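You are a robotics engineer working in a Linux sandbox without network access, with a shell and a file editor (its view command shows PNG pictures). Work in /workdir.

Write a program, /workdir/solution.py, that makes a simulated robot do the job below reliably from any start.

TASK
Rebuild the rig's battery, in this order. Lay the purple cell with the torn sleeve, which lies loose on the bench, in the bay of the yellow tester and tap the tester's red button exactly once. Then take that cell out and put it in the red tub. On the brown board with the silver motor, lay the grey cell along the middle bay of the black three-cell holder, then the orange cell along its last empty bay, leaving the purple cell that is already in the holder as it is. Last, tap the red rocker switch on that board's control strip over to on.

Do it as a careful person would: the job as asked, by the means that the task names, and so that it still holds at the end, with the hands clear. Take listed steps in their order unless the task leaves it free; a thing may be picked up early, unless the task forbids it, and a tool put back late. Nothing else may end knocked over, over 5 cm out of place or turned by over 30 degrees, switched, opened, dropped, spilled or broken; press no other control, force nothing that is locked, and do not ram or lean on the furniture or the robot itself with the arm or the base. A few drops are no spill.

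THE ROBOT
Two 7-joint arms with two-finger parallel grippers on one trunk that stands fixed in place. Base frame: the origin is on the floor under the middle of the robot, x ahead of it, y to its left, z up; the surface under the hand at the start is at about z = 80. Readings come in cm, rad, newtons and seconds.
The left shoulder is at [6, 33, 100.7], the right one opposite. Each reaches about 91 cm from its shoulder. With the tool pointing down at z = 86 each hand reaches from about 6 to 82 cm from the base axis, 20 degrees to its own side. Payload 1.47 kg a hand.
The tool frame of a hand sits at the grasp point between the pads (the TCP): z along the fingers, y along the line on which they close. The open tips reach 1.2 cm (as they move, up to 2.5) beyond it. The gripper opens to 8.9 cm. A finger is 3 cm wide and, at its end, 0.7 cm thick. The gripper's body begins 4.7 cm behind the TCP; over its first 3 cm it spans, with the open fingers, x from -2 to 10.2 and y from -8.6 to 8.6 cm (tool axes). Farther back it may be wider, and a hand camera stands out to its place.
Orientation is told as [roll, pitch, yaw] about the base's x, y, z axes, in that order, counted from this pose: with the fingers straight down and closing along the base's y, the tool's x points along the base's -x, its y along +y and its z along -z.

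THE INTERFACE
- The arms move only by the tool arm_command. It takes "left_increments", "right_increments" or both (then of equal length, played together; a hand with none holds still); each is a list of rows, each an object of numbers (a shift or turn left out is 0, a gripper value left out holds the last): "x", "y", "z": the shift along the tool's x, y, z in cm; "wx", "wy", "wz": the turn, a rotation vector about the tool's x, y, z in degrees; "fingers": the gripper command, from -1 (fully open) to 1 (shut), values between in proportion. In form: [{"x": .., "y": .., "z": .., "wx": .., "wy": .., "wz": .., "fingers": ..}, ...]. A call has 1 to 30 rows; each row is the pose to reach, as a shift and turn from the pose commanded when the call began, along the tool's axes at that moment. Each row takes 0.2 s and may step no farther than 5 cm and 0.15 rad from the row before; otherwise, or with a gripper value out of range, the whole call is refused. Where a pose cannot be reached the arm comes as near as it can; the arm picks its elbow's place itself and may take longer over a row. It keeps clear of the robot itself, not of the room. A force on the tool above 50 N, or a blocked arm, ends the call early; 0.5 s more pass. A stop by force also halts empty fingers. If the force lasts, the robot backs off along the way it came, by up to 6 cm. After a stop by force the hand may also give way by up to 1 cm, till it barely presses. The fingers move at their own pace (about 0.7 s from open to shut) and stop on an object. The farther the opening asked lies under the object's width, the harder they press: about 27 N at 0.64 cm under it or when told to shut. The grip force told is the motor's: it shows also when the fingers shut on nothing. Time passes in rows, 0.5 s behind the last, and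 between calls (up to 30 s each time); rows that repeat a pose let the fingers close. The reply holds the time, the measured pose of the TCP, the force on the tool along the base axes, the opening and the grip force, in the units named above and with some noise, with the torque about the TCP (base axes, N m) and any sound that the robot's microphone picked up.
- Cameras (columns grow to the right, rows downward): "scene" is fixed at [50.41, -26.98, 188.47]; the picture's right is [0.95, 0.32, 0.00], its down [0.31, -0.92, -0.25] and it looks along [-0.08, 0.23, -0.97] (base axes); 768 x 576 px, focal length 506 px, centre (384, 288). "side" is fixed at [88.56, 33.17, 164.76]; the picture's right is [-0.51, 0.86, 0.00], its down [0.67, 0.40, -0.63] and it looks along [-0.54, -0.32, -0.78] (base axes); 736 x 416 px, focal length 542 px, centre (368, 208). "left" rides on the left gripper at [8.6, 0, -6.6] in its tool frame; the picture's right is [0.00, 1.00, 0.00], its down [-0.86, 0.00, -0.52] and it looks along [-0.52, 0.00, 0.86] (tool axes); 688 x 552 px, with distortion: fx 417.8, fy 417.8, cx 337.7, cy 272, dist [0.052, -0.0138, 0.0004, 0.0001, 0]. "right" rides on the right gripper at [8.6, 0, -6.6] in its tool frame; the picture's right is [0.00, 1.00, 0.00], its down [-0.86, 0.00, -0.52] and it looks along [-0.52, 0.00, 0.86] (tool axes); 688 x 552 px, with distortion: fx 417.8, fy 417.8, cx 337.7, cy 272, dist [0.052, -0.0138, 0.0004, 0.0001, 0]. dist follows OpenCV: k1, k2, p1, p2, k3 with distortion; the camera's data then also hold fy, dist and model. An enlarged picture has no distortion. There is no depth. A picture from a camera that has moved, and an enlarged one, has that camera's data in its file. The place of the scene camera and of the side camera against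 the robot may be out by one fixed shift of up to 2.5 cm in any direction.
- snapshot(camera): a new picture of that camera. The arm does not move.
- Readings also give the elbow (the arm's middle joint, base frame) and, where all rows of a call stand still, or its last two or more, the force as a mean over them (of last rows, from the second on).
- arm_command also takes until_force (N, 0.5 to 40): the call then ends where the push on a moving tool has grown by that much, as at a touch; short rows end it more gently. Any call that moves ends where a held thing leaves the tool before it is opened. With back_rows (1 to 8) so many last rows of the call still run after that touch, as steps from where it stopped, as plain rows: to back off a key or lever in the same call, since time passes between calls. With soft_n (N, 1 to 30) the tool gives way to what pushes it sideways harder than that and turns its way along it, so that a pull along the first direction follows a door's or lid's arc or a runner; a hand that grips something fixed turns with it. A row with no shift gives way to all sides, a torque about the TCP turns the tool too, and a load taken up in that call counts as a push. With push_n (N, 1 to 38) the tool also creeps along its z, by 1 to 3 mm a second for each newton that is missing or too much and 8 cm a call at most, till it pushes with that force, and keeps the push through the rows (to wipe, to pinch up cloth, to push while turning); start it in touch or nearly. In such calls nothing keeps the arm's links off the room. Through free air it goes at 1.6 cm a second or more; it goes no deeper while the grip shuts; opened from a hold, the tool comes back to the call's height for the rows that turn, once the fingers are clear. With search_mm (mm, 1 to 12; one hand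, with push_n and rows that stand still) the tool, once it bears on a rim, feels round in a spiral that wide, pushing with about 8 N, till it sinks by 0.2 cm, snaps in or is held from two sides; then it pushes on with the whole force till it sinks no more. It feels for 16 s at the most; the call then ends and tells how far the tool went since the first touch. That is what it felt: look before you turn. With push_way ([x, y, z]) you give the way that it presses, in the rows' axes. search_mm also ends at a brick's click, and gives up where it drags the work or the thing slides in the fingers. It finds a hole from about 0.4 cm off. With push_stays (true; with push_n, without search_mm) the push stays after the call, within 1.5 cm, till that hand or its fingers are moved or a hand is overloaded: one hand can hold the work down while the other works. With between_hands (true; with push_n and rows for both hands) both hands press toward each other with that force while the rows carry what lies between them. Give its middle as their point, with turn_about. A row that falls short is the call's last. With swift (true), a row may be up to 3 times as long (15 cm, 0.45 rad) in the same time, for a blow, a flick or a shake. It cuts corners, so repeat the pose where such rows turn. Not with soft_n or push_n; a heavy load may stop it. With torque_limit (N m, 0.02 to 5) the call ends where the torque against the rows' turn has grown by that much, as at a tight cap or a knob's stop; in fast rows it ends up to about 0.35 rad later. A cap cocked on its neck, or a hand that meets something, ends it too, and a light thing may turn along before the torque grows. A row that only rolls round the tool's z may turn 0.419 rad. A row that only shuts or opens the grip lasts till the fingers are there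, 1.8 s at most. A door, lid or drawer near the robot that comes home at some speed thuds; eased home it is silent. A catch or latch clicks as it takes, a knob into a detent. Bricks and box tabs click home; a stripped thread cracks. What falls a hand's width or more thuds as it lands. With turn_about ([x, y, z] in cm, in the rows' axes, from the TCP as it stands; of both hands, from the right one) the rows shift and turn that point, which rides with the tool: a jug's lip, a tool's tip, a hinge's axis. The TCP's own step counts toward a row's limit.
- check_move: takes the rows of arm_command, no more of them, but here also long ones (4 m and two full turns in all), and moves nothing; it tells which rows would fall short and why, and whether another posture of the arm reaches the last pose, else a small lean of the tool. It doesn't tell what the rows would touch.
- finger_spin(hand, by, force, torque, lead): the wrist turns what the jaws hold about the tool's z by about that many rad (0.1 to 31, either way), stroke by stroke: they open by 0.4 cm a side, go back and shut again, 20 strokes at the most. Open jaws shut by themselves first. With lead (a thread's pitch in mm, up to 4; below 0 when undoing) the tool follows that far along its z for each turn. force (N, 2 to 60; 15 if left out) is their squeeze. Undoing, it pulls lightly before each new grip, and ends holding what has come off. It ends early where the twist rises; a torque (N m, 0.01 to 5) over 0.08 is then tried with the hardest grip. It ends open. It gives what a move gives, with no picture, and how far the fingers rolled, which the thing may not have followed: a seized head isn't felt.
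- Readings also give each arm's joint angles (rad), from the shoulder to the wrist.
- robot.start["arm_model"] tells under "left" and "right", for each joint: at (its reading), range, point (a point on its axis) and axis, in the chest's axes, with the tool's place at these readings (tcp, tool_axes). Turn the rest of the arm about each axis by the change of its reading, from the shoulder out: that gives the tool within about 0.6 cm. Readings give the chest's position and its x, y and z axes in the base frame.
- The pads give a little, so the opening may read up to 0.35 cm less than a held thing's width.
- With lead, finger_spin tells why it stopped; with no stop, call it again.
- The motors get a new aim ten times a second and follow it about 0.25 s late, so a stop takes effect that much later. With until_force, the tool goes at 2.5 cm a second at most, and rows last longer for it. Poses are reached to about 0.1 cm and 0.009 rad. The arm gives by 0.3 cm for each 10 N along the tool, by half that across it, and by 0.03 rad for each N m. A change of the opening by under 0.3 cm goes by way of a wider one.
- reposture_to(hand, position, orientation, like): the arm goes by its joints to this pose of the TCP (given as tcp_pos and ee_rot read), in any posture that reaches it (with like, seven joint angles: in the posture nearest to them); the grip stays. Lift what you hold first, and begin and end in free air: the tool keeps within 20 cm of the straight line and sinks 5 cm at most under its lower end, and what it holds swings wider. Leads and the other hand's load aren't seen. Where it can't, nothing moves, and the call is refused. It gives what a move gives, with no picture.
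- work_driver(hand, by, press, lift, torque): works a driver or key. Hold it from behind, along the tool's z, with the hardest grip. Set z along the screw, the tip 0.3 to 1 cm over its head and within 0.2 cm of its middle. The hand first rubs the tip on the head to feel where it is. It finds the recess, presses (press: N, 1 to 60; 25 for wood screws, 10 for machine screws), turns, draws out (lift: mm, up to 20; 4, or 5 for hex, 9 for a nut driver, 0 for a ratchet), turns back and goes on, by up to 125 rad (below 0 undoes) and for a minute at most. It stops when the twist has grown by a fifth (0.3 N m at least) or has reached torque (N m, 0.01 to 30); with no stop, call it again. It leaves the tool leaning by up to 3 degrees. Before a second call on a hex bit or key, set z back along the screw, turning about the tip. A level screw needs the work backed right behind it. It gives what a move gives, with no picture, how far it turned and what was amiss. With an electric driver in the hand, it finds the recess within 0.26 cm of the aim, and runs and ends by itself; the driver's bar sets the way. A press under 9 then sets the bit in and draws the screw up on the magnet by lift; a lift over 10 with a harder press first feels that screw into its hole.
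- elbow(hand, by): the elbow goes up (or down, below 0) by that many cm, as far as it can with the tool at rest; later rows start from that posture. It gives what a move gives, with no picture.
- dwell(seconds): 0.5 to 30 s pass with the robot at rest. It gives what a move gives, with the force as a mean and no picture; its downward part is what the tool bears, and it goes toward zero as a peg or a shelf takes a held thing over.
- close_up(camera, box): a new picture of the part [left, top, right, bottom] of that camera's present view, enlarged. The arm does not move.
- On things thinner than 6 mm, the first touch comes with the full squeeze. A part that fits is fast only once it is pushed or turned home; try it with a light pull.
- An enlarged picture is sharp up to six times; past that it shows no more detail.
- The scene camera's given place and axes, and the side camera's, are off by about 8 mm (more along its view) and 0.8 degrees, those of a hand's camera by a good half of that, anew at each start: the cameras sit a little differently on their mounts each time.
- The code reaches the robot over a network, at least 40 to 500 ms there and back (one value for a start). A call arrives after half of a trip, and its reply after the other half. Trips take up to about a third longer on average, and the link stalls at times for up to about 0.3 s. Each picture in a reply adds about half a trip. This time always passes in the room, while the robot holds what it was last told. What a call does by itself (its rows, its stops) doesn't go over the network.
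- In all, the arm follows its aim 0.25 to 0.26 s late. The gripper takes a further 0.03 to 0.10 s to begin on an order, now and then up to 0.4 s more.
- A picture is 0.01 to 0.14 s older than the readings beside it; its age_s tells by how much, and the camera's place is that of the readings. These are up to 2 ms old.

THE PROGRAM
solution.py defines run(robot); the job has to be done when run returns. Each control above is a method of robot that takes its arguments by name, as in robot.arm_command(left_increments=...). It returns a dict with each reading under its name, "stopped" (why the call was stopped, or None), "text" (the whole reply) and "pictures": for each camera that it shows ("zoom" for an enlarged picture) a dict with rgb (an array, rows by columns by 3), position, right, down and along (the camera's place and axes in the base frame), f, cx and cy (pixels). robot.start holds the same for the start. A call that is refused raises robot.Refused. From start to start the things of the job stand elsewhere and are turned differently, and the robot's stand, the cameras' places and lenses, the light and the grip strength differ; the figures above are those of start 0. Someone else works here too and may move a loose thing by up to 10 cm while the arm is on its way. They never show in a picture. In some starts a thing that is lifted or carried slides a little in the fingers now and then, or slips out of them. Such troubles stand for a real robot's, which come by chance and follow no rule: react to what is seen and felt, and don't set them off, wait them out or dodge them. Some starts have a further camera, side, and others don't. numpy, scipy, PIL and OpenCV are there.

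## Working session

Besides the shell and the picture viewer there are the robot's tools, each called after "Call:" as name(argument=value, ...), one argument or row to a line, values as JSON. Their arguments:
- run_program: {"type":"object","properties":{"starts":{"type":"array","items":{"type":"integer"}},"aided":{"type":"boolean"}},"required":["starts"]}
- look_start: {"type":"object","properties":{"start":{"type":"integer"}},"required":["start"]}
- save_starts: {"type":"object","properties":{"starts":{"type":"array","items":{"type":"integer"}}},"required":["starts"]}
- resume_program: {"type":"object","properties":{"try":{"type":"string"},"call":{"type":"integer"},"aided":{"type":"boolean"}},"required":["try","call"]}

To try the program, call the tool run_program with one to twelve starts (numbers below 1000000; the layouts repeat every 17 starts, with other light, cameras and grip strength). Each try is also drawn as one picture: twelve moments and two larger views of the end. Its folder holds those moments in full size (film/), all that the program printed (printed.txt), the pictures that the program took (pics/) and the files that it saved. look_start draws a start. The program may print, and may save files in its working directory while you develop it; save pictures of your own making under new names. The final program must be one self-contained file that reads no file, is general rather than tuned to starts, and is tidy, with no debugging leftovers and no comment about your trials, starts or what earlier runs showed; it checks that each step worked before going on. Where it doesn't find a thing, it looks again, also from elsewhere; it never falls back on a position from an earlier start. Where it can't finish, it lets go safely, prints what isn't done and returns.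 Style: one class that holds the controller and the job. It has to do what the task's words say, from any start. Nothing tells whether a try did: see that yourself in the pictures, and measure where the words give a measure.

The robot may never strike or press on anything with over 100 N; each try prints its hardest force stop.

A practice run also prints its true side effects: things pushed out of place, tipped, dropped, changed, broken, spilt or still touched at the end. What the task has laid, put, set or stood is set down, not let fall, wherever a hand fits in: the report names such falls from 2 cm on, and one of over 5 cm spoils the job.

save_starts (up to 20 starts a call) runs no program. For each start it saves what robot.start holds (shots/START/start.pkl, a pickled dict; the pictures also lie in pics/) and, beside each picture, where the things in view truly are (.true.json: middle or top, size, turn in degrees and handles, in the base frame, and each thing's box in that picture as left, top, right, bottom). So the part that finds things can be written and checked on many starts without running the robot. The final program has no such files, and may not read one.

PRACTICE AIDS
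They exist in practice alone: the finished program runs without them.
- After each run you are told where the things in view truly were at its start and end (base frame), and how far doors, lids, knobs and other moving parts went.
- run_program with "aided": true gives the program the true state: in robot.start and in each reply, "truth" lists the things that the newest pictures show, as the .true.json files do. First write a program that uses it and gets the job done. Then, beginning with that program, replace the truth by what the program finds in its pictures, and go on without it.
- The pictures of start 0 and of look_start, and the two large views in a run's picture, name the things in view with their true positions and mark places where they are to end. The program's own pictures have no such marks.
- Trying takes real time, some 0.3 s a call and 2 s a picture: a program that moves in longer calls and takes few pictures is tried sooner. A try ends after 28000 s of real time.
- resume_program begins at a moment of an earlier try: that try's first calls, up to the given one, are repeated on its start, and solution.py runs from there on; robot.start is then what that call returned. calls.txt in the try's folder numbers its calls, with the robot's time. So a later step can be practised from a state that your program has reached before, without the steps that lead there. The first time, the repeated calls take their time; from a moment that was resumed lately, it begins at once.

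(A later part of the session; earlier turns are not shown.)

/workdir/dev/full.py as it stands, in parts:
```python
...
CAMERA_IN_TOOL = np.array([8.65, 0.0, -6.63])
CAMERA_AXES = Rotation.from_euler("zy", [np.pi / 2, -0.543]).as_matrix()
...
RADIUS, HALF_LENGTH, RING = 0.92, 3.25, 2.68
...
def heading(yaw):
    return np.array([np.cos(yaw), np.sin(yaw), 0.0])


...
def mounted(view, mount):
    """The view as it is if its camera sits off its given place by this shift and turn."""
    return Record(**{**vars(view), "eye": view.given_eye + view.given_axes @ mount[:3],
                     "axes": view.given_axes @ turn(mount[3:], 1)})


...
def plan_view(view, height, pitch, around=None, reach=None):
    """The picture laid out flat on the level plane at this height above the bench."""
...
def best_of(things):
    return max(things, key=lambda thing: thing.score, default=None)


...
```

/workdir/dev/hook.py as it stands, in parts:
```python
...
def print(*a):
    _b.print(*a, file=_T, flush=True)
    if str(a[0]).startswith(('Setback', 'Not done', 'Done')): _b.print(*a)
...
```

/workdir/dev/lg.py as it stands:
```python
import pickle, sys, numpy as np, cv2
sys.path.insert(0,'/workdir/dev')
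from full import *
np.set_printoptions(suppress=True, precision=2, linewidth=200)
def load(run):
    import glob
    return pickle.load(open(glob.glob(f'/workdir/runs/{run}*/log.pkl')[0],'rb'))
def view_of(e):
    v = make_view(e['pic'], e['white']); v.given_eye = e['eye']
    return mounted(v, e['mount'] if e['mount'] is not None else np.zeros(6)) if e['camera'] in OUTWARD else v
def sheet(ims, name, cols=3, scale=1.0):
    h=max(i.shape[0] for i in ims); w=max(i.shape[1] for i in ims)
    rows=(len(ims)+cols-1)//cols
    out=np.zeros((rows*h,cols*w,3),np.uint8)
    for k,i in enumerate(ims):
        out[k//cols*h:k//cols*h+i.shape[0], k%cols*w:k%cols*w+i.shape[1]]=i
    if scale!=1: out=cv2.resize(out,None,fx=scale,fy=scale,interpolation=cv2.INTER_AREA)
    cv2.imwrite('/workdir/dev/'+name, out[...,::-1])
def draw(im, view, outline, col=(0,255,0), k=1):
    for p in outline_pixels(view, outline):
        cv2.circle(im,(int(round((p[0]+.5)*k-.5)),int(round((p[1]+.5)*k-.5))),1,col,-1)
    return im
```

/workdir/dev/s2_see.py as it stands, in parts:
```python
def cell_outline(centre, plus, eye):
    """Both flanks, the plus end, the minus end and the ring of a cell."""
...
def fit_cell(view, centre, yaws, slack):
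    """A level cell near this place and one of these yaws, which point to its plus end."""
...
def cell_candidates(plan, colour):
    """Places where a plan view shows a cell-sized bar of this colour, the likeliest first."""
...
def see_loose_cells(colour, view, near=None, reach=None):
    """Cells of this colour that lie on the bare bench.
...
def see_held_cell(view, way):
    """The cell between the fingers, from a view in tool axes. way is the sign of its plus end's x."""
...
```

Call:
run_program(
  starts=[1003,2058,3113,40168,51223,602278,713333,824388],
)

```text
start 1003: the program ran to its end; ended at 341 s after 154 calls; force stops 0; side effects: none; picture: runs/022_start1003/film.png
truly, at the start (base frame, cm): lithium cell with the torn sleeve middle [40.2, 13.4, 80.9], turned -123.0 degrees; tester bay top [48.0, -16.8, 81.3], turned -90.0 degrees; test button middle [44.1, -19.9, 82.3], slid to -0.0 (shut 0.0, open 0.2); spent cell tub middle [35.8, -45.1, 82.0], turned -19.0 degrees; grey lithium cell middle [48.6, 22.0, 80.9], turned 59.0 degrees; centre holder bay top [69.6, -2.8, 80.4], turned -88.0 degrees; orange lithium cell middle [35.0, 30.4, 80.9], turned 76.0 degrees; front holder bay top [67.6, -2.4, 80.4], turned -88.0 degrees; load switch middle [58.8, 20.0, 82.4], turned to -12.0 degrees (shut -12.0, open 12.0); tester bay spring middle [48.0, -20.2, 82.2], slid to -0.16 (shut -0.2, open 0.1); cell tester middle [45.4, -17.0, 81.5], turned -90.0 degrees; speed dial middle [58.8, 10.5, 82.9], turned to 0.0 degrees (shut 0.0, open 240.0); charge switch middle [58.8, 15.5, 82.4], turned to -12.0 degrees (shut -12.0, open 12.0); fibreboard mounting pad middle [59.0, -26.5, 80.3], turned -98.0 degrees; fan test button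 middle [58.8, 4.8, 82.5], slid to -0.0 (shut 0.0, open 0.2)
truly, at the end (base frame, cm): lithium cell with the torn sleeve middle [36.0, -45.5, 81.1], turned -19.0 degrees; tester bay top [47.8, -16.9, 81.3], turned -90.0 degrees; test button middle [44.0, -20.1, 82.3], slid to -0.0 (shut 0.0, open 0.2); spent cell tub middle [35.8, -45.1, 82.0], turned -19.0 degrees; grey lithium cell middle [69.5, -2.8, 81.4], turned -88.0 degrees; centre holder bay top [69.5, -2.8, 80.4], turned -88.0 degrees; orange lithium cell middle [67.5, -2.4, 81.4], turned 92.0 degrees; front holder bay top [67.5, -2.4, 80.4], turned -88.0 degrees; load switch middle [58.8, 20.0, 82.4], turned to 12.0 degrees (shut -12.0, open 12.0); cap middle [41.5, -70.0, 92.9], turned -90.0 degrees; bottle of rinse water middle [41.5, -70.0, 86.8], turned -90.0 degrees; fibreboard offcut middle [58.0, 35.0, 80.1], turned -20.0 degrees; cell tester middle [45.3, -17.2, 81.5], turned -90.0 degrees; flux cleaning toothbrush middle [32.5, -75.0, 80.8], turned -82.0 degrees; fibreboard mounting pad middle [59.0, -26.5, 80.3], turned -98.0 degrees; wired circuit board middle [66.0, 50.0, 81.0], turned -84.0 degrees
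truly, parts that move: test button slides from 0 (shut) to 2 (open) mm: -0 at the start, -0 to -0 on the way, -0 at the end; load switch turns from -12 (shut) to 12 (open) degrees: -12 at the start, -12 to 12 on the way, 12 at the end; tester bay spring slides from -2 (shut) to 1 (open) mm: -1.6 at the start, -1.6 to 0.9 on the way, -1.6 at the end; speed dial turns from 0 (shut) to 240 (open) degrees: 0 at the start, 0 to 0 on the way, 0 at the end; charge switch turns from -12 (shut) to 12 (open) degrees: -12 at the start, -12 to -12 on the way, -12 at the end; fan test button slides from 0 (shut) to 2 (open) mm: -0 at the start, -0 to -0 on the way, -0 at the end; front holder bay spring slides from -2 (shut) to 1 (open) mm: -1.6 at the start, -1.6 to 0.2 on the way, -0.1 at the end; back holder bay spring slides from -2 (shut) to 1 (open) mm: -0.1 at the start, -0.2 to -0.1 on the way, -0.1 at the end
Done.

start 2058: the program ran to its end; ended at 346 s after 153 calls; force stops 0; side effects: none; picture: runs/022_start2058/film.png
truly, at the start (base frame, cm): lithium cell with the torn sleeve middle [60.9, -13.6, 80.9], turned 68.0 degrees; tester bay top [53.0, -11.8, 81.3], turned -90.0 degrees; test button middle [49.1, -14.9, 82.3], slid to -0.0 (shut 0.0, open 0.2); spent cell tub middle [64.5, -36.4, 82.0], turned -152.0 degrees; grey lithium cell middle [51.7, 26.1, 80.9], turned 82.0 degrees; centre holder bay top [74.6, 2.2, 80.4], turned -88.0 degrees; orange lithium cell middle [39.7, -4.2, 80.9], turned 54.0 degrees; front holder bay top [72.6, 2.6, 80.4], turned -88.0 degrees; load switch middle [63.8, 25.0, 82.4], turned to -12.0 degrees (shut -12.0, open 12.0); tester bay spring middle [53.0, -15.2, 82.2], slid to -0.16 (shut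 -0.2, open 0.1); cell tester middle [50.4, -12.0, 81.5], turned -90.0 degrees; speed dial middle [63.8, 15.5, 82.9], turned to 0.0 degrees (shut 0.0, open 240.0); fan test button middle [63.8, 9.8, 82.5], slid to -0.0 (shut 0.0, open 0.2); charge switch middle [63.8, 20.5, 82.4], turned to -12.0 degrees (shut -12.0, open 12.0); fibreboard mounting pad middle [64.0, -21.5, 80.3], turned -98.0 degrees; battery board middle [69.0, 13.5, 82.2], turned -90.0 degrees
truly, at the end (base frame, cm): lithium cell with the torn sleeve middle [64.7, -35.9, 81.1], turned 28.0 degrees; tester bay top [53.0, -11.9, 81.3], turned -91.0 degrees; test button middle [49.0, -14.9, 82.3], slid to -0.0 (shut 0.0, open 0.2); spent cell tub middle [64.5, -36.4, 82.0], turned -152.0 degrees; grey lithium cell middle [74.6, 2.3, 81.4], turned -88.0 degrees; centre holder bay top [74.6, 2.3, 80.4], turned -88.0 degrees; orange lithium cell middle [72.6, 2.7, 81.4], turned 92.0 degrees; front holder bay top [72.6, 2.7, 80.4], turned -88.0 degrees; load switch middle [63.8, 25.0, 82.4], turned to 12.0 degrees (shut -12.0, open 12.0); cap middle [46.5, -65.0, 92.9], turned -90.0 degrees; bottle of rinse water middle [46.5, -65.0, 86.8], turned -90.0 degrees; flux cleaning toothbrush middle [37.5, -70.0, 80.8], turned -82.0 degrees; fibreboard offcut middle [63.0, 40.0, 80.1], turned -20.0 degrees; lab beaker middle [48.0, -75.5, 84.7], turned -90.0 degrees
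truly, parts that move: test button slides from 0 (shut) to 2 (open) mm: -0 at the start, -0 to -0 on the way, -0 at the end; load switch turns from -12 (shut) to 12 (open) degrees: -12 at the start, -12 to 12 on the way, 12 at the end; tester bay spring slides from -2 (shut) to 1 (open) mm: -1.6 at the start, -1.6 to 0.6 on the way, -1.6 at the end; speed dial turns from 0 (shut) to 240 (open) degrees: 0 at the start, 0 to 0 on the way, 0 at the end; fan test button slides from 0 (shut) to 2 (open) mm: -0 at the start, -0 to -0 on the way, -0 at the end; charge switch turns from -12 (shut) to 12 (open) degrees: -12 at the start, -12 to -12 on the way, -12 at the end; front holder bay spring slides from -2 (shut) to 1 (open) mm: -1.6 at the start, -1.6 to -0.1 on the way, -0.1 at the end; back holder bay spring slides from -2 (shut) to 1 (open) mm: -0.1 at the start, -0.2 to -0.1 on the way, -0.1 at the end
Done.

start 3113: the program ran to its end; ended at 373 s after 163 calls; force stops 0; side effects: none; picture: runs/022_start3113/film.png
truly, at the start (base frame, cm): lithium cell with the torn sleeve middle [38.5, 5.1, 80.9], turned -58.0 degrees; tester bay top [53.0, -11.8, 81.3], turned -90.0 degrees; test button middle [49.1, -14.9, 82.3], slid to -0.0 (shut 0.0, open 0.2); spent cell tub middle [66.2, -43.3, 82.0], turned 92.0 degrees; grey lithium cell middle [34.2, 23.7, 80.9], turned -47.0 degrees; centre holder bay top [74.6, 2.2, 80.4], turned -88.0 degrees; orange lithium cell middle [53.6, 6.8, 80.9], turned -39.0 degrees; front holder bay top [72.6, 2.6, 80.4], turned -88.0 degrees; load switch middle [63.8, 25.0, 82.4], turned to -12.0 degrees (shut -12.0, open 12.0); tester bay spring middle [53.0, -15.2, 82.2], slid to -0.16 (shut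 -0.2, open 0.1); cell tester middle [50.4, -12.0, 81.5], turned -90.0 degrees; charge switch middle [63.8, 20.5, 82.4], turned to -12.0 degrees (shut -12.0, open 12.0); speed dial middle [63.8, 15.5, 82.9], turned to 0.0 degrees (shut 0.0, open 240.0); fibreboard mounting pad middle [64.0, -21.5, 80.3], turned -98.0 degrees; fan test button middle [63.8, 9.8, 82.5], slid to -0.0 (shut 0.0, open 0.2); fibreboard offcut middle [63.0, 40.0, 80.1], turned -20.0 degrees
truly, at the end (base frame, cm): lithium cell with the torn sleeve middle [66.3, -43.8, 81.1], turned -88.0 degrees; tester bay top [53.1, -12.3, 81.3], turned -89.0 degrees; test button middle [49.2, -15.5, 82.3], slid to -0.0 (shut 0.0, open 0.2); spent cell tub middle [66.2, -43.3, 82.0], turned 92.0 degrees; grey lithium cell middle [74.7, 2.4, 81.4], turned -88.0 degrees; centre holder bay top [74.6, 2.4, 80.4], turned -88.0 degrees; orange lithium cell middle [72.7, 2.8, 81.4], turned 92.0 degrees; front holder bay top [72.6, 2.8, 80.4], turned -88.0 degrees; load switch middle [63.8, 25.2, 82.4], turned to 12.0 degrees (shut -12.0, open 12.0); cap middle [46.5, -65.0, 92.9], turned -90.0 degrees; bottle of rinse water middle [46.5, -65.0, 86.8], turned -90.0 degrees; flux cleaning toothbrush middle [37.5, -70.0, 80.8], turned -82.0 degrees; fibreboard offcut middle [63.0, 40.0, 80.1], turned -20.0 degrees; lab beaker middle [48.0, -75.5, 84.7], turned -90.0 degrees; cell tester middle [50.6, -12.6, 81.5], turned -89.0 degrees
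truly, parts that move: test button slides from 0 (shut) to 2 (open) mm: -0 at the start, -0 to -0 on the way, -0 at the end; load switch turns from -12 (shut) to 12 (open) degrees: -12 at the start, -12 to 12 on the way, 12 at the end; tester bay spring slides from -2 (shut) to 1 (open) mm: -1.6 at the start, -1.6 to 0.1 on the way, -0.2 at the end; charge switch turns from -12 (shut) to 12 (open) degrees: -12 at the start, -12 to -12 on the way, -12 at the end; speed dial turns from 0 (shut) to 240 (open) degrees: 0 at the start, 0 to 0 on the way, 0 at the end; fan test button slides from 0 (shut) to 2 (open) mm: -0 at the start, -0 to -0 on the way, -0 at the end; front holder bay spring slides from -2 (shut) to 1 (open) mm: -1.6 at the start, -1.6 to -0.1 on the way, -0.1 at the end; centre holder bay spring slides from -2 (shut) to 1 (open) mm: -1.6 at the start, -1.6 to -0.1 on the way, -0.1 at the end
Done.

start 40168: the program ran to its end; ended at 393 s after 190 calls; force stops 0; side effects: none; picture: runs/022_start40168/film.png
truly, at the start (base frame, cm): lithium cell with the torn sleeve middle [28.0, 2.6, 80.9], turned -131.0 degrees; tester bay top [48.0, -11.8, 81.3], turned -90.0 degrees; test button middle [44.1, -14.9, 82.3], slid to -0.0 (shut 0.0, open 0.2); spent cell tub middle [32.2, -24.5, 82.0], turned 1.0 degrees; grey lithium cell middle [36.7, 26.8, 80.9], turned 63.0 degrees; centre holder bay top [69.6, 2.2, 80.4], turned -88.0 degrees; orange lithium cell middle [33.5, -4.4, 80.9], turned 91.0 degrees; front holder bay top [67.6, 2.6, 80.4], turned -88.0 degrees; load switch middle [58.8, 25.0, 82.4], turned to -12.0 degrees (shut -12.0, open 12.0); tester bay spring middle [48.0, -15.2, 82.2], slid to -0.16 (shut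 -0.2, open 0.1); cell tester middle [45.4, -12.0, 81.5], turned -90.0 degrees; charge switch middle [58.8, 20.5, 82.4], turned to -12.0 degrees (shut -12.0, open 12.0); speed dial middle [58.8, 15.5, 82.9], turned to 0.0 degrees (shut 0.0, open 240.0); fan test button middle [58.8, 9.8, 82.5], slid to -0.0 (shut 0.0, open 0.2); battery board middle [64.0, 13.5, 82.2], turned -90.0 degrees; red motor wire middle [65.7, 9.3, 83.8]
truly, at the end (base frame, cm): lithium cell with the torn sleeve middle [32.7, -24.5, 81.1], turned 0.0 degrees; tester bay top [48.0, -11.9, 81.3], turned -89.0 degrees; test button middle [44.2, -15.2, 82.3], slid to -0.0 (shut 0.0, open 0.2); spent cell tub middle [32.2, -24.5, 82.0], turned 1.0 degrees; grey lithium cell middle [69.7, 2.0, 81.4], turned -88.0 degrees; centre holder bay top [69.6, 2.1, 80.4], turned -88.0 degrees; orange lithium cell middle [67.7, 2.5, 81.4], turned 92.0 degrees; front holder bay top [67.6, 2.5, 80.4], turned -88.0 degrees; load switch middle [58.9, 24.8, 82.4], turned to 12.0 degrees (shut -12.0, open 12.0); cap middle [41.5, -65.0, 92.9], turned -90.0 degrees; bottle of rinse water middle [41.5, -65.0, 86.8], turned -90.0 degrees; fibreboard offcut middle [58.0, 40.0, 80.1], turned -20.0 degrees; flux cleaning toothbrush middle [32.5, -70.0, 80.8], turned -82.0 degrees; fibreboard offcut middle [65.0, 38.8, 80.1], turned 20.0 degrees; charge switch middle [58.9, 20.3, 82.4], turned to -12.0 degrees (shut -12.0, open 12.0); cell tester middle [45.4, -12.2, 81.5], turned -89.0 degrees
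truly, parts that move: test button slides from 0 (shut) to 2 (open) mm: -0 at the start, -0 to -0 on the way, -0 at the end; load switch turns from -12 (shut) to 12 (open) degrees: -12 at the start, -12 to 12 on the way, 12 at the end; tester bay spring slides from -2 (shut) to 1 (open) mm: -1.6 at the start, -1.6 to 0.9 on the way, -1.6 at the end; charge switch turns from -12 (shut) to 12 (open) degrees: -12 at the start, -12 to -12 on the way, -12 at the end; speed dial turns from 0 (shut) to 240 (open) degrees: 0 at the start, 0 to 0 on the way, 0 at the end; fan test button slides from 0 (shut) to 2 (open) mm: -0 at the start, -0 to -0 on the way, -0 at the end; front holder bay spring slides from -2 (shut) to 1 (open) mm: -1.6 at the start, -1.6 to 0.5 on the way, -0.1 at the end; centre holder bay spring slides from -2 (shut) to 1 (open) mm: -1.6 at the start, -1.6 to -0.1 on the way, -0.1 at the end
Done.

start 51223: the program ran to its end; ended at 333 s after 156 calls; force stops 0; side effects: none; picture: runs/022_start51223/film.png
truly, at the start (base frame, cm): lithium cell with the torn sleeve middle [38.5, 5.1, 80.9], turned -58.0 degrees; tester bay top [53.0, -11.8, 81.3], turned -90.0 degrees; test button middle [49.1, -14.9, 82.3], slid to -0.0 (shut 0.0, open 0.2); spent cell tub middle [66.2, -43.3, 82.0], turned 92.0 degrees; grey lithium cell middle [34.2, 23.7, 80.9], turned -47.0 degrees; centre holder bay top [74.6, 2.2, 80.4], turned -88.0 degrees; orange lithium cell middle [53.6, 6.8, 80.9], turned -39.0 degrees; front holder bay top [72.6, 2.6, 80.4], turned -88.0 degrees; load switch middle [63.8, 25.0, 82.4], turned to -12.0 degrees (shut -12.0, open 12.0); cell tester middle [50.4, -12.0, 81.5], turned -90.0 degrees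; tester bay spring middle [53.0, -15.2, 82.2], slid to -0.16 (shut -0.2, open 0.1); speed dial middle [63.8, 15.5, 82.9], turned to 0.0 degrees (shut 0.0, open 240.0); charge switch middle [63.8, 20.5, 82.4], turned to -12.0 degrees (shut -12.0, open 12.0); fan test button middle [63.8, 9.8, 82.5], slid to -0.0 (shut 0.0, open 0.2); battery board middle [69.0, 13.5, 82.2], turned -90.0 degrees
truly, at the end (base frame, cm): lithium cell with the torn sleeve middle [65.5, -43.8, 81.1], turned -89.0 degrees; tester bay top [53.1, -11.9, 81.3], turned -92.0 degrees; test button middle [49.1, -14.9, 82.3], slid to -0.0 (shut 0.0, open 0.2); spent cell tub middle [66.2, -43.3, 82.0], turned 92.0 degrees; grey lithium cell middle [74.6, 2.3, 81.4], turned -88.0 degrees; centre holder bay top [74.6, 2.3, 80.4], turned -88.0 degrees; orange lithium cell middle [72.6, 2.7, 81.4], turned 92.0 degrees; front holder bay top [72.6, 2.7, 80.4], turned -88.0 degrees; load switch middle [63.8, 25.1, 82.4], turned to 12.0 degrees (shut -12.0, open 12.0); cap middle [46.5, -65.0, 92.9], turned -90.0 degrees; bottle of rinse water middle [46.5, -65.0, 86.8], turned -90.0 degrees; flux cleaning toothbrush middle [37.5, -70.0, 80.8], turned -82.0 degrees; fibreboard offcut middle [63.0, 40.0, 80.1], turned -20.0 degrees; lab beaker middle [48.0, -75.5, 84.7], turned -90.0 degrees; cell tester middle [50.6, -12.1, 81.5], turned -92.0 degrees
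truly, parts that move: test button slides from 0 (shut) to 2 (open) mm: -0 at the start, -0 to -0 on the way, -0 at the end; load switch turns from -12 (shut) to 12 (open) degrees: -12 at the start, -12 to 12 on the way, 12 at the end; tester bay spring slides from -2 (shut) to 1 (open) mm: -1.6 at the start, -1.6 to 1 on the way, -1.6 at the end; speed dial turns from 0 (shut) to 240 (open) degrees: 0 at the start, 0 to 0 on the way, 0 at the end; charge switch turns from -12 (shut) to 12 (open) degrees: -12 at the start, -12 to -12 on the way, -12 at the end; fan test button slides from 0 (shut) to 2 (open) mm: -0 at the start, -0 to -0 on the way, -0 at the end; front holder bay spring slides from -2 (shut) to 1 (open) mm: -1.6 at the start, -1.6 to -1.6 on the way, -1.6 at the end; back holder bay spring slides from -2 (shut) to 1 (open) mm: -0.1 at the start, -0.2 to -0.1 on the way, -0.1 at the end
Done.

start 602278: the program ran to its end; ended at 308 s after 148 calls; force stops 0; side effects: none; picture: runs/022_start602278/film.png
truly, at the start (base frame, cm): lithium cell with the torn sleeve middle [38.5, 5.1, 80.9], turned -58.0 degrees; tester bay top [53.0, -11.8, 81.3], turned -90.0 degrees; test button middle [49.1, -14.9, 82.3], slid to -0.0 (shut 0.0, open 0.2); spent cell tub middle [66.2, -43.3, 82.0], turned 92.0 degrees; grey lithium cell middle [34.2, 23.7, 80.9], turned -48.0 degrees; centre holder bay top [74.6, 2.2, 80.4], turned -88.0 degrees; orange lithium cell middle [53.6, 6.8, 80.9], turned -39.0 degrees; front holder bay top [72.6, 2.6, 80.4], turned -88.0 degrees; load switch middle [63.8, 25.0, 82.4], turned to -12.0 degrees (shut -12.0, open 12.0); cell tester middle [50.4, -12.0, 81.5], turned -90.0 degrees;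 tester bay spring middle [53.0, -15.2, 82.2], slid to -0.16 (shut -0.2, open 0.1); speed dial middle [63.8, 15.5, 82.9], turned to 0.0 degrees (shut 0.0, open 240.0); charge switch middle [63.8, 20.5, 82.4], turned to -12.0 degrees (shut -12.0, open 12.0); fan test button middle [63.8, 9.8, 82.5], slid to -0.0 (shut 0.0, open 0.2); fibreboard mounting pad middle [64.0, -21.5, 80.3], turned -98.0 degrees
truly, at the end (base frame, cm): lithium cell with the torn sleeve middle [66.4, -43.7, 81.1], turned -88.0 degrees; tester bay top [53.1, -11.9, 81.3], turned -92.0 degrees; test button middle [49.1, -14.9, 82.3], slid to -0.0 (shut 0.0, open 0.2); spent cell tub middle [66.2, -43.3, 82.0], turned 92.0 degrees; grey lithium cell middle [74.6, 2.2, 81.4], turned -88.0 degrees; centre holder bay top [74.6, 2.2, 80.4], turned -88.0 degrees; orange lithium cell middle [72.6, 2.6, 81.4], turned 92.0 degrees; front holder bay top [72.6, 2.6, 80.4], turned -88.0 degrees; load switch middle [63.8, 25.0, 82.4], turned to 12.0 degrees (shut -12.0, open 12.0); cap middle [46.5, -65.0, 92.9], turned -90.0 degrees; bottle of rinse water middle [46.5, -65.0, 86.8], turned -90.0 degrees; flux cleaning toothbrush middle [37.5, -70.0, 80.8], turned -82.0 degrees; fibreboard offcut middle [63.0, 40.0, 80.1], turned -20.0 degrees; lab beaker middle [48.0, -75.5, 84.7], turned -90.0 degrees; cell tester middle [50.5, -12.1, 81.5], turned -92.0 degrees
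truly, parts that move: test button slides from 0 (shut) to 2 (open) mm: -0 at the start, -0 to -0 on the way, -0 at the end; load switch turns from -12 (shut) to 12 (open) degrees: -12 at the start, -12 to 12 on the way, 12 at the end; tester bay spring slides from -2 (shut) to 1 (open) mm: -1.6 at the start, -1.6 to 0.8 on the way, -1.6 at the end; speed dial turns from 0 (shut) to 240 (open) degrees: 0 at the start, 0 to 0 on the way, 0 at the end; charge switch turns from -12 (shut) to 12 (open) degrees: -12 at the start, -12 to -12 on the way, -12 at the end; fan test button slides from 0 (shut) to 2 (open) mm: -0 at the start, -0 to -0 on the way, -0 at the end; front holder bay spring slides from -2 (shut) to 1 (open) mm: -1.6 at the start, -1.6 to -1.6 on the way, -1.6 at the end; back holder bay spring slides from -2 (shut) to 1 (open) mm: -0.1 at the start, -0.2 to -0.1 on the way, -0.1 at the end
Done.

start 713333: the program ran to its end; ended at 301 s after 147 calls; force stops 0; side effects: none; picture: runs/022_start713333/film.png
truly, at the start (base frame, cm): lithium cell with the torn sleeve middle [27.8, 8.5, 80.9], turned -58.0 degrees; tester bay top [48.0, -11.8, 81.3], turned -90.0 degrees; test button middle [44.1, -14.9, 82.3], slid to -0.0 (shut 0.0, open 0.2); spent cell tub middle [55.0, -32.9, 82.0], turned -26.0 degrees; grey lithium cell middle [42.8, 16.9, 80.9], turned 71.0 degrees; centre holder bay top [69.6, 2.2, 80.4], turned -88.0 degrees; orange lithium cell middle [41.3, 34.6, 80.9], turned 9.0 degrees; front holder bay top [67.6, 2.6, 80.4], turned -88.0 degrees; load switch middle [58.8, 25.0, 82.4], turned to -12.0 degrees (shut -12.0, open 12.0); tester bay spring middle [48.0, -15.2, 82.2], slid to -0.16 (shut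 -0.2, open 0.1); cell tester middle [45.4, -12.0, 81.5], turned -90.0 degrees; fibreboard mounting pad middle [59.0, -21.5, 80.3], turned -98.0 degrees; speed dial middle [58.8, 15.5, 82.9], turned to 0.0 degrees (shut 0.0, open 240.0); charge switch middle [58.8, 20.5, 82.4], turned to -12.0 degrees (shut -12.0, open 12.0); fan test button middle [58.8, 9.8, 82.5], slid to -0.0 (shut 0.0, open 0.2); front holder bay spring middle [67.7, -0.8, 81.4], slid to -0.16 (shut -0.2, open 0.1)
truly, at the end (base frame, cm): lithium cell with the torn sleeve middle [55.3, -33.1, 81.1], turned -27.0 degrees; tester bay top [48.2, -12.1, 81.3], turned -92.0 degrees; test button middle [44.2, -15.1, 82.3], slid to -0.0 (shut 0.0, open 0.2); spent cell tub middle [55.0, -32.9, 82.0], turned -26.0 degrees; grey lithium cell middle [69.6, 2.2, 81.4], turned -88.0 degrees; centre holder bay top [69.6, 2.2, 80.4], turned -88.0 degrees; orange lithium cell middle [67.6, 2.6, 81.4], turned 92.0 degrees; front holder bay top [67.6, 2.6, 80.4], turned -88.0 degrees; load switch middle [58.9, 24.9, 82.4], turned to 12.0 degrees (shut -12.0, open 12.0); cap middle [41.5, -65.0, 92.9], turned -90.0 degrees; bottle of rinse water middle [41.5, -65.0, 86.8], turned -90.0 degrees; flux cleaning toothbrush middle [32.5, -70.0, 80.8], turned -82.0 degrees; fibreboard offcut middle [58.0, 40.0, 80.1], turned -20.0 degrees; lab beaker middle [43.0, -75.5, 84.7], turned -90.0 degrees; fibreboard offcut middle [65.0, 38.8, 80.1], turned 20.0 degrees; charge switch middle [58.8, 20.4, 82.4], turned to -12.0 degrees (shut -12.0, open 12.0)
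truly, parts that move: test button slides from 0 (shut) to 2 (open) mm: -0 at the start, -0 to -0 on the way, -0 at the end; load switch turns from -12 (shut) to 12 (open) degrees: -12 at the start, -12 to 12 on the way, 12 at the end; tester bay spring slides from -2 (shut) to 1 (open) mm: -1.6 at the start, -1.6 to 0.7 on the way, -1.6 at the end; speed dial turns from 0 (shut) to 240 (open) degrees: 0 at the start, 0 to 0 on the way, 0 at the end; charge switch turns from -12 (shut) to 12 (open) degrees: -12 at the start, -12 to -12 on the way, -12 at the end; fan test button slides from 0 (shut) to 2 (open) mm: -0 at the start, -0 to -0 on the way, -0 at the end; front holder bay spring slides from -2 (shut) to 1 (open) mm: -1.6 at the start, -1.6 to -1.6 on the way, -1.6 at the end; back holder bay spring slides from -2 (shut) to 1 (open) mm: -0.1 at the start, -0.2 to -0.1 on the way, -0.1 at the end
Done.

start 824388: the program ran to its end; ended at 369 s after 155 calls; force stops 0; side effects: none; picture: runs/022_start824388/film.png
truly, at the start (base frame, cm): lithium cell with the torn sleeve middle [37.6, 4.3, 80.9], turned -79.0 degrees; tester bay top [48.0, -11.8, 81.3], turned -90.0 degrees; test button middle [44.1, -14.9, 82.3], slid to -0.0 (shut 0.0, open 0.2); spent cell tub middle [39.6, -43.8, 82.0], turned -117.0 degrees; grey lithium cell middle [28.4, -6.1, 80.9], turned 42.0 degrees; centre holder bay top [69.6, 2.2, 80.4], turned -88.0 degrees; orange lithium cell middle [35.8, 28.5, 80.9], turned 65.0 degrees; front holder bay top [67.6, 2.6, 80.4], turned -88.0 degrees; load switch middle [58.8, 25.0, 82.4], turned to -12.0 degrees (shut -12.0, open 12.0); tester bay spring middle [48.0, -15.2, 82.2], slid to -0.16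 (shut -0.2, open 0.1); cell tester middle [45.4, -12.0, 81.5], turned -90.0 degrees; fibreboard mounting pad middle [59.0, -21.5, 80.3], turned -98.0 degrees; speed dial middle [58.8, 15.5, 82.9], turned to 0.0 degrees (shut 0.0, open 240.0); charge switch middle [58.8, 20.5, 82.4], turned to -12.0 degrees (shut -12.0, open 12.0); front holder bay spring middle [67.7, -0.8, 81.4], slid to -0.16 (shut -0.2, open 0.1); fan test button middle [58.8, 9.8, 82.5], slid to -0.0 (shut 0.0, open 0.2)
truly, at the end (base frame, cm): lithium cell with the torn sleeve middle [39.8, -43.4, 81.1], turned 63.0 degrees; tester bay top [47.9, -12.1, 81.3], turned -92.0 degrees; test button middle [43.9, -15.0, 82.3], slid to -0.0 (shut 0.0, open 0.2); spent cell tub middle [39.6, -43.8, 82.0], turned -117.0 degrees; grey lithium cell middle [69.6, 2.2, 81.4], turned -88.0 degrees; centre holder bay top [69.6, 2.2, 80.4], turned -88.0 degrees; orange lithium cell middle [67.7, 2.7, 81.4], turned 92.0 degrees; front holder bay top [67.6, 2.6, 80.4], turned -88.0 degrees; load switch middle [58.8, 25.0, 82.4], turned to 12.0 degrees (shut -12.0, open 12.0); cap middle [41.5, -65.0, 92.9], turned -90.0 degrees; bottle of rinse water middle [41.5, -65.0, 86.8], turned -90.0 degrees; fibreboard offcut middle [58.0, 40.0, 80.1], turned -20.0 degrees; flux cleaning toothbrush middle [32.5, -70.0, 80.8], turned -82.0 degrees; lab beaker middle [43.0, -75.5, 84.7], turned -90.0 degrees; fibreboard offcut middle [65.0, 38.8, 80.1], turned 20.0 degrees; charge switch middle [58.8, 20.5, 82.4], turned to -12.0 degrees (shut -12.0, open 12.0)
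truly, parts that move: test button slides from 0 (shut) to 2 (open) mm: -0 at the start, -0 to -0 on the way, -0 at the end; load switch turns from -12 (shut) to 12 (open) degrees: -12 at the start, -12 to 12 on the way, 12 at the end; tester bay spring slides from -2 (shut) to 1 (open) mm: -1.6 at the start, -1.6 to 0.3 on the way, -1.6 at the end; speed dial turns from 0 (shut) to 240 (open) degrees: 0 at the start, 0 to 0 on the way, 0 at the end; charge switch turns from -12 (shut) to 12 (open) degrees: -12 at the start, -12 to -12 on the way, -12 at the end; front holder bay spring slides from -2 (shut) to 1 (open) mm: -1.6 at the start, -1.6 to -0.1 on the way, -0.1 at the end; fan test button slides from 0 (shut) to 2 (open) mm: -0 at the start, -0 to -0 on the way, -0 at the end; back holder bay spring slides from -2 (shut) to 1 (open) mm: -0.1 at the start, -0.2 to -0.1 on the way, -0.1 at the end
Done.
```

```bash
cd /workdir/runs; for d in 022_*; do echo == $d; grep -E "home_in (purple|grey|orange)|look_down_on .* None|Setback" $d/trace.txt | cut -c1-100; grep -c . $d/trace.txt; grep -E " press " $d/trace.txt | awk '{printf "%s:%s ", $5,$7}'; echo; done; grep -E "measure_grip" 022*/trace.txt | cut -c1-130
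```

```text
== 022_start1003
[94s #16 l] home_in purple cell 3.20 -> {centre=[40.22 13.37 80.92] yaw=-122.62 outline=0.50 ring=0.
[222s #25 l] home_in grey cell 3.20 -> {centre=[48.59 21.94 80.92] yaw=59.15 outline=0.43 ring=0.85 
[275s #28 l] home_in orange cell 3.20 -> {centre=[35.02 30.35 80.92] yaw=76.31 outline=0.61 ring=0.7
64
0.00:0.00 0.00:0.00 0.00:0.01 
== 022_start2058
[106s #16 r] home_in purple cell 3.20 -> {centre=[ 60.88 -13.66  80.92] yaw=67.16 outline=0.47 ring=
[209s #25 l] home_in grey cell 3.20 -> {centre=[51.7  26.13 80.92] yaw=82.80 outline=0.42 ring=0.82 
[280s #28 l] home_in orange cell 3.20 -> {centre=[39.64 -4.25 80.92] yaw=54.79 outline=0.60 ring=0.7
63
0.00:0.07 0.00:-0.03 0.00:0.00 
== 022_start3113
[102s #16 l] home_in purple cell 3.20 -> {centre=[38.49  5.11 80.92] yaw=-57.71 outline=0.50 ring=0.
[238s #25 l] home_in grey cell 3.20 -> {centre=[34.21 23.71 80.92] yaw=-47.62 outline=0.45 ring=0.84
[290s #28 l] home_in orange cell 3.20 -> {centre=[53.58  6.8  80.92] yaw=-38.27 outline=0.54 ring=0.
70
0.00:0.04 0.00:-0.05 0.00:0.83 -1.50:0.63 1.50:1.13 0.00:0.00 
== 022_start40168
[99s #16 r] home_in purple cell 3.20 -> {centre=[28.06  2.6  80.92] yaw=-131.40 outline=0.50 ring=0.
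[206s #25 l] home_in grey cell 3.20 -> {centre=[36.77 26.77 80.92] yaw=62.92 outline=0.36 ring=0.82 
[290s #28 l] home_in orange cell 3.20 -> {centre=[33.5  -4.45 80.92] yaw=90.65 outline=0.59 ring=0.5
83
0.00:0.04 0.00:0.48 -1.50:-0.02 1.50:0.01 0.00:0.00 0.00:0.91 -1.50:1.23 1.50:0.62 -1.50:1.07 0.00:0.07 
== 022_start51223
[97s #16 l] home_in purple cell 3.20 -> {centre=[38.51  5.07 80.92] yaw=-57.58 outline=0.44 ring=0.6
[225s #25 l] home_in grey cell 3.20 -> {centre=[34.23 23.69 80.92] yaw=-47.56 outline=0.36 ring=0.79
[273s #28 l] home_in orange cell 3.20 -> {centre=[53.63  6.8  80.92] yaw=-38.81 outline=0.50 ring=0.
63
0.00:0.03 0.00:-0.02 0.00:-0.01 
== 022_start602278
[91s #16 l] home_in purple cell 3.20 -> {centre=[38.49  5.06 80.92] yaw=-58.04 outline=0.48 ring=0.7
[208s #25 l] home_in grey cell 3.20 -> {centre=[34.22 23.7  80.92] yaw=-47.89 outline=0.42 ring=0.82
[251s #28 l] home_in orange cell 3.20 -> {centre=[53.62  6.8  80.92] yaw=-39.46 outline=0.53 ring=0.
63
0.00:0.04 0.00:-0.01 0.00:0.00 
== 022_start713333
[92s #16 l] home_in purple cell 3.20 -> {centre=[27.82  8.43 80.92] yaw=-58.17 outline=0.51 ring=0.7
[200s #25 l] home_in grey cell 3.20 -> {centre=[42.82 16.9  80.92] yaw=71.46 outline=0.35 ring=0.80 
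[249s #28 l] home_in orange cell 3.20 -> {centre=[41.37 34.55 80.92] yaw=8.94 outline=0.56 ring=0.79
64
0.00:0.02 0.00:0.01 0.00:0.00 
== 022_start824388
[104s #16 l] home_in purple cell 3.20 -> {centre=[37.55  4.29 80.92] yaw=-79.36 outline=0.52 ring=0.
[242s #25 l] home_in grey cell 3.20 -> {centre=[28.77 -6.58 80.92] yaw=49.52 outline=0.27 ring=0.68 
[301s #28 l] home_in orange cell 3.20 -> {centre=[35.76 28.46 80.92] yaw=64.49 outline=0.57 ring=0.6
63
0.00:0.04 0.00:-0.01 0.00:0.00 
022_start1003/trace.txt:[114s #17 l] measure_grip  -> {centre=[-0.71  0.    2.4 ] pitch=1.64 score=0.53 parts=[0.46 0.53 0.73 0.55
022_start1003/trace.txt:[243s #26 l] measure_grip  -> {centre=[0.67 0.   2.19] pitch=0.26 score=0.57 parts=[0.47 0.44 0.79 0.37 0.
022_start1003/trace.txt:[293s #29 l] measure_grip  -> {centre=[-0.69  0.    2.24] pitch=-0.52 score=0.57 parts=[0.54 0.45 0.68 0.7
022_start2058/trace.txt:[118s #17 r] measure_grip  -> {centre=[0.74 0.   2.25] pitch=0.13 score=0.64 parts=[0.48 0.57 0.67 0.72 0.
022_start2058/trace.txt:[230s #26 l] measure_grip  -> {centre=[0.76 0.   2.25] pitch=0.79 score=0.56 parts=[0.28 0.5  0.8  0.45 0.
022_start2058/trace.txt:[298s #29 l] measure_grip  -> {centre=[-0.75  0.    2.37] pitch=-1.00 score=0.61 parts=[0.6  0.53 0.71 0.7
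022_start3113/trace.txt:[121s #17 l] measure_grip  -> {centre=[0.75 0.   2.08] pitch=0.52 score=0.60 parts=[0.42 0.54 0.66 0.66 0.
022_start3113/trace.txt:[257s #26 l] measure_grip  -> {centre=[0.83 0.   2.3 ] pitch=-0.65 score=0.58 parts=[0.31 0.51 0.84 0.4  0
022_start3113/trace.txt:[309s #29 l] measure_grip  -> {centre=[0.49 0.   2.12] pitch=4.26 score=0.54 parts=[0.51 0.3  0.59 0.66 0.
022_start40168/trace.txt:[113s #17 r] measure_grip  -> {centre=[-0.62  0.    2.2 ] pitch=-0.00 score=0.49 parts=[0.33 0.43 0.73 0.
022_start40168/trace.txt:[227s #26 l] measure_grip  -> {centre=[0.74 0.   2.29] pitch=-0.98 score=0.61 parts=[0.46 0.6  0.8  0.33 
022_start40168/trace.txt:[305s #29 l] measure_grip  -> {centre=[-0.73  0.    2.23] pitch=-1.64 score=0.58 parts=[0.56 0.52 0.65 0.
022_start51223/trace.txt:[116s #17 l] measure_grip  -> {centre=[0.79 0.   2.23] pitch=0.33 score=0.59 parts=[0.46 0.52 0.61 0.65 0
022_start51223/trace.txt:[243s #26 l] measure_grip  -> {centre=[0.7 0.  2.2] pitch=0.65 score=0.56 parts=[0.39 0.53 0.78 0.3  0.81
022_start51223/trace.txt:[292s #29 l] measure_grip  -> {centre=[0.66 0.   2.17] pitch=0.65 score=0.61 parts=[0.47 0.46 0.69 0.65 0
022_start602278/trace.txt:[106s #17 l] measure_grip  -> {centre=[0.79 0.   2.2 ] pitch=0.33 score=0.60 parts=[0.39 0.52 0.7  0.65 
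022_start602278/trace.txt:[222s #26 l] measure_grip  -> {centre=[0.81 0.   2.2 ] pitch=0.33 score=0.56 parts=[0.36 0.47 0.81 0.34 
022_start602278/trace.txt:[269s #29 l] measure_grip  -> {centre=[0.76 0.   2.23] pitch=0.26 score=0.62 parts=[0.55 0.44 0.69 0.65 
022_start713333/trace.txt:[107s #17 l] measure_grip  -> {centre=[0.68 0.   2.27] pitch=1.69 score=0.59 parts=[0.5  0.59 0.49 0.67 
022_start713333/trace.txt:[217s #26 l] measure_grip  -> {centre=[0.83 0.   2.15] pitch=0.65 score=0.63 parts=[0.43 0.58 0.79 0.52 
022_start713333/trace.txt:[266s #29 l] measure_grip  -> {centre=[0.79 0.   2.24] pitch=0.52 score=0.62 parts=[0.46 0.45 0.7  0.68 
022_start824388/trace.txt:[125s #17 l] measure_grip  -> {centre=[0.74 0.   2.17] pitch=0.00 score=0.54 parts=[0.44 0.36 0.64 0.68 
022_start824388/trace.txt:[265s #26 l] measure_grip  -> {centre=[0.94 0.   2.36] pitch=4.91 score=0.54 parts=[0.43 0.33 0.79 0.41 
022_start824388/trace.txt:[319s #29 l] measure_grip  -> {centre=[-0.64  0.    2.09] pitch=0.24 score=0.58 parts=[0.43 0.52 0.64 0.
```

```bash
cd /workdir/dev && cat > t1.py <<'E'
from lg import *
ims=[]
L=load('022_start824388')
for i in (23,24):
    e=L[i]; v=view_of(e)
    im=e['pic']['rgb'].copy()
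    c=best_of(see_loose_cells('grey',v,np.array([28.4,-6.1,80.92]),14))
    print(c)
    draw(im,v,cell_outline(c.centre,heading(c.yaw),v.eye))
    draw(im,v,cell_outline(np.array([28.4,-6.1,80.92]),heading(np.radians(42)),v.eye),(255,0,0))
    ims.append(im)
for run,i in (('022_start824388',25),('022_start3113',28)):
    e=load(run)[i]; v=view_of(e)
    im=e['pic']['rgb'].copy()
    v2=mounted(Record(**{**vars(v),'given_eye':CAMERA_IN_TOOL,'given_axes':CAMERA_AXES}),e['mount'])
    g=see_held_cell(v2,e['held'][1])
    draw(im,v2,cell_outline(g.centre,g.plus,v2.eye))
    draw(im,v2,cell_outline(np.array([0.7*e['held'][1],0,2.26]),np.array([e['held'][1],0,0.]),v2.eye),(255,0,0))
    ims.append(im)
sheet(ims,'o.png',2)
E
python3 t1.py
```

```text
namespace(centre=array([28.57, -6.32, 80.92]), yaw=np.float64(0.7969118369108834), outline=np.float64(0.36397736226208505), ring=np.float64(0.7745331794023513), score=np.float64(2.471309708096087))
namespace(centre=array([28.78, -6.57, 80.92]), yaw=np.float64(0.8689118369108835), outline=np.float64(0.2706976547371596), ring=np.float64(0.6964793769642711), score=np.float64(2.3101613214065573))
```

View /workdir/dev/o.png

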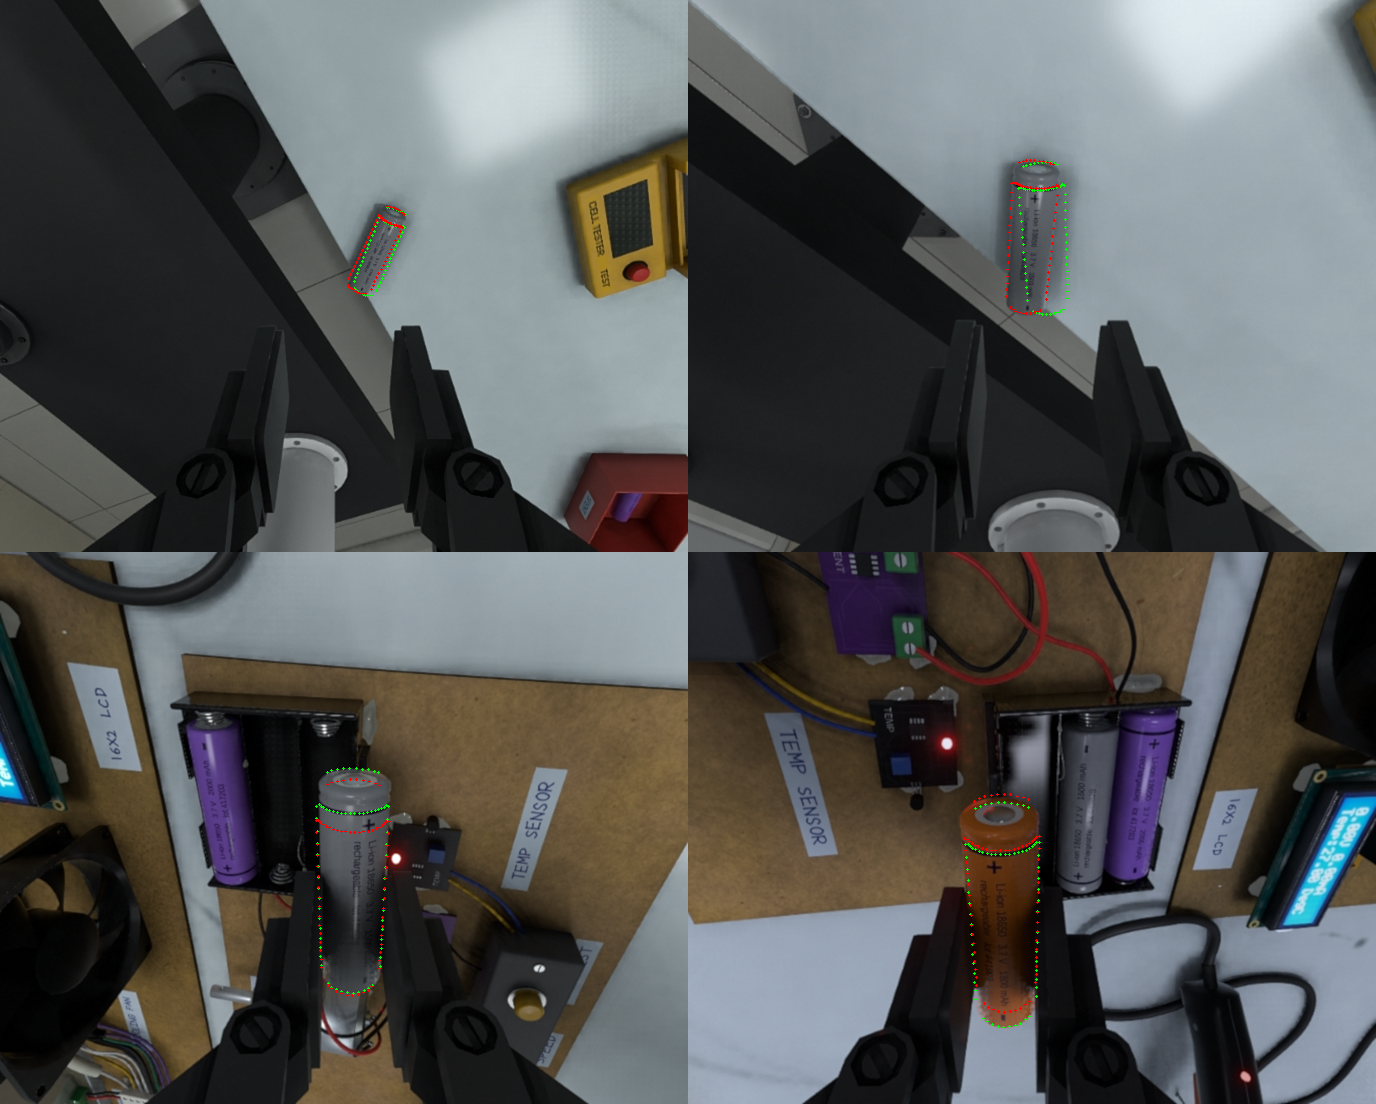

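```bash
cd /workdir/dev && cat > t2.py <<'E'
from lg import *
L=load('022_start824388')
for i in (23,24):
    e=L[i]; v=view_of(e)
    plan=plan_view(v,RADIUS,0.16,np.array([28.4,-6.1,80.92]),14)
    print([ (b.centre,np.degrees(b.yaw),b.fill) for b in cell_candidates(plan,'grey')])
    c=fit_cell(v,np.array([28.4,-6.1,80.92]),(np.radians(42),),0.2); print(c)
    c=fit_cell(v,np.array([28.4,-6.1,80.92]),(np.radians(42),),0.8); print(c)
e=load('020_start7')[27]
print(e['truth']['orange lithium cell'])
E
python3 t2.py; cat h4.py; cat h5.py
```

```text
[(array([28.96, -5.54, 80.92]), np.float64(59.99999999999999), 0.637954592704773), (array([23.84,  1.82, 80.92]), np.float64(37.49999999999999), 0.5660369992256165), (array([ 40.32, -10.5 ,  80.92]), np.float64(90.0), 0.5521615743637085), (array([ 23.84, -16.74,  80.92]), np.float64(45.0), 0.501059353351593), (array([ 16.48, -13.7 ,  80.92]), np.float64(37.49999999999999), 0.46157073974609375)]
namespace(centre=array([28.34, -6.07, 80.92]), yaw=np.float64(0.7273240001233328), outline=np.float64(0.41215077319648113), ring=np.float64(0.7967211574316024), score=np.float64(0.8874254287593066))
namespace(centre=array([28.34, -6.1 , 80.92]), yaw=np.float64(0.721609714409047), outline=np.float64(0.4105647832388058), ring=np.float64(0.7934087544679642), score=np.float64(0.8838379547186196))
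[(array([25.44,  3.74, 80.92]), np.float64(97.49999999999999), 0.7459393739700317), (array([ 25.12, -11.46,  80.92]), np.float64(82.5), 0.6893301606178284), (array([29.28, -5.86, 80.92]), np.float64(59.99999999999999), 0.61910080909729), (array([ 14.4 , -20.1 ,  80.92]), np.float64(0.0), 0.5811966061592102), (array([25.92, -5.22, 80.92]), np.float64(112.49999999999999), 0.5768000483512878)]
namespace(centre=array([28.36, -6.17, 80.92]), yaw=np.float64(0.7387525715519043), outline=np.float64(0.38270707297488116), ring=np.float64(0.8199766099452972), score=np.float64(0.8801492853416131))
namespace(centre=array([28.36, -6.17, 80.92]), yaw=np.float64(0.737609714409047), outline=np.float64(0.38130626587662847), ring=np.float64(0.8230733901262284), score=np.float64(0.8811963857896626))
{'name': 'orange lithium cell', 'centre': [35.8, 28.5, 80.9], 'size': [6.5, 1.8, 1.8], 'yaw': 65.0, 'tilt': 0, 'foot_top_z': [80.0, 81.8]}
# held views: dump with truth
from lg import *
import glob
NM={'purple cell':'lithium cell with the torn sleeve','grey cell':'grey lithium cell','orange cell':'orange lithium cell'}
H=[]
for run in sorted(glob.glob('/workdir/runs/0*')):
    r=run.split('/')[-1]
    if int(r[:3])<17 or not glob.glob(run+'/log.pkl'): continue
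    seen=set()
    for i,e in enumerate(load(r)):
        if e['held'] and e['camera'] in OUTWARD and NM[e['held'][0]] in e['truth'] and e['pose'][0][2]<89:
            t=e['truth'][NM[e['held'][0]]]; g=(np.array(t['centre'])-e['pose'][0])@e['pose'][1]
            key=(e['held'],e['camera'],tuple(np.round(g/0.25)))
            if key in seen: continue
            seen.add(key); H.append(dict(run=r,i=i,e=e,g=g,t=t))
pickle.dump(H,open('held.pkl','wb')); print(len(H))
from lg import *
H=pickle.load(open('held.pkl','rb'))
ims=[]
for h in H:
    e=h['e']; v=view_of(e); way=e['held'][1]
    vt=mounted(Record(**{**vars(v),'given_eye':CAMERA_IN_TOOL,'given_axes':CAMERA_AXES}),e['mount'])
    g=see_held_cell(vt,way)
    print(h['run'],h['i'],e['camera'][0],e['held'],'true',h['g'],round(h['t']['foot_top_z'][1]-h['t']['foot_top_z'][0],1),'fit',g.centre[[0,2]],round(np.degrees(g.pitch),1),g.parts)
    k=2; im=cv2.resize(np.clip(v.rgb*260,0,255).astype(np.uint8),None,fx=k,fy=k,interpolation=cv2.INTER_CUBIC)
    draw(im,vt,cell_outline(np.array([h['g'][0],0,h['g'][2]]),np.array([way,0,0.]),vt.eye),k=k)
    ims.append(im[420:1020,570:790])
sheet(ims[:27],'v.png',9,0.9)
```

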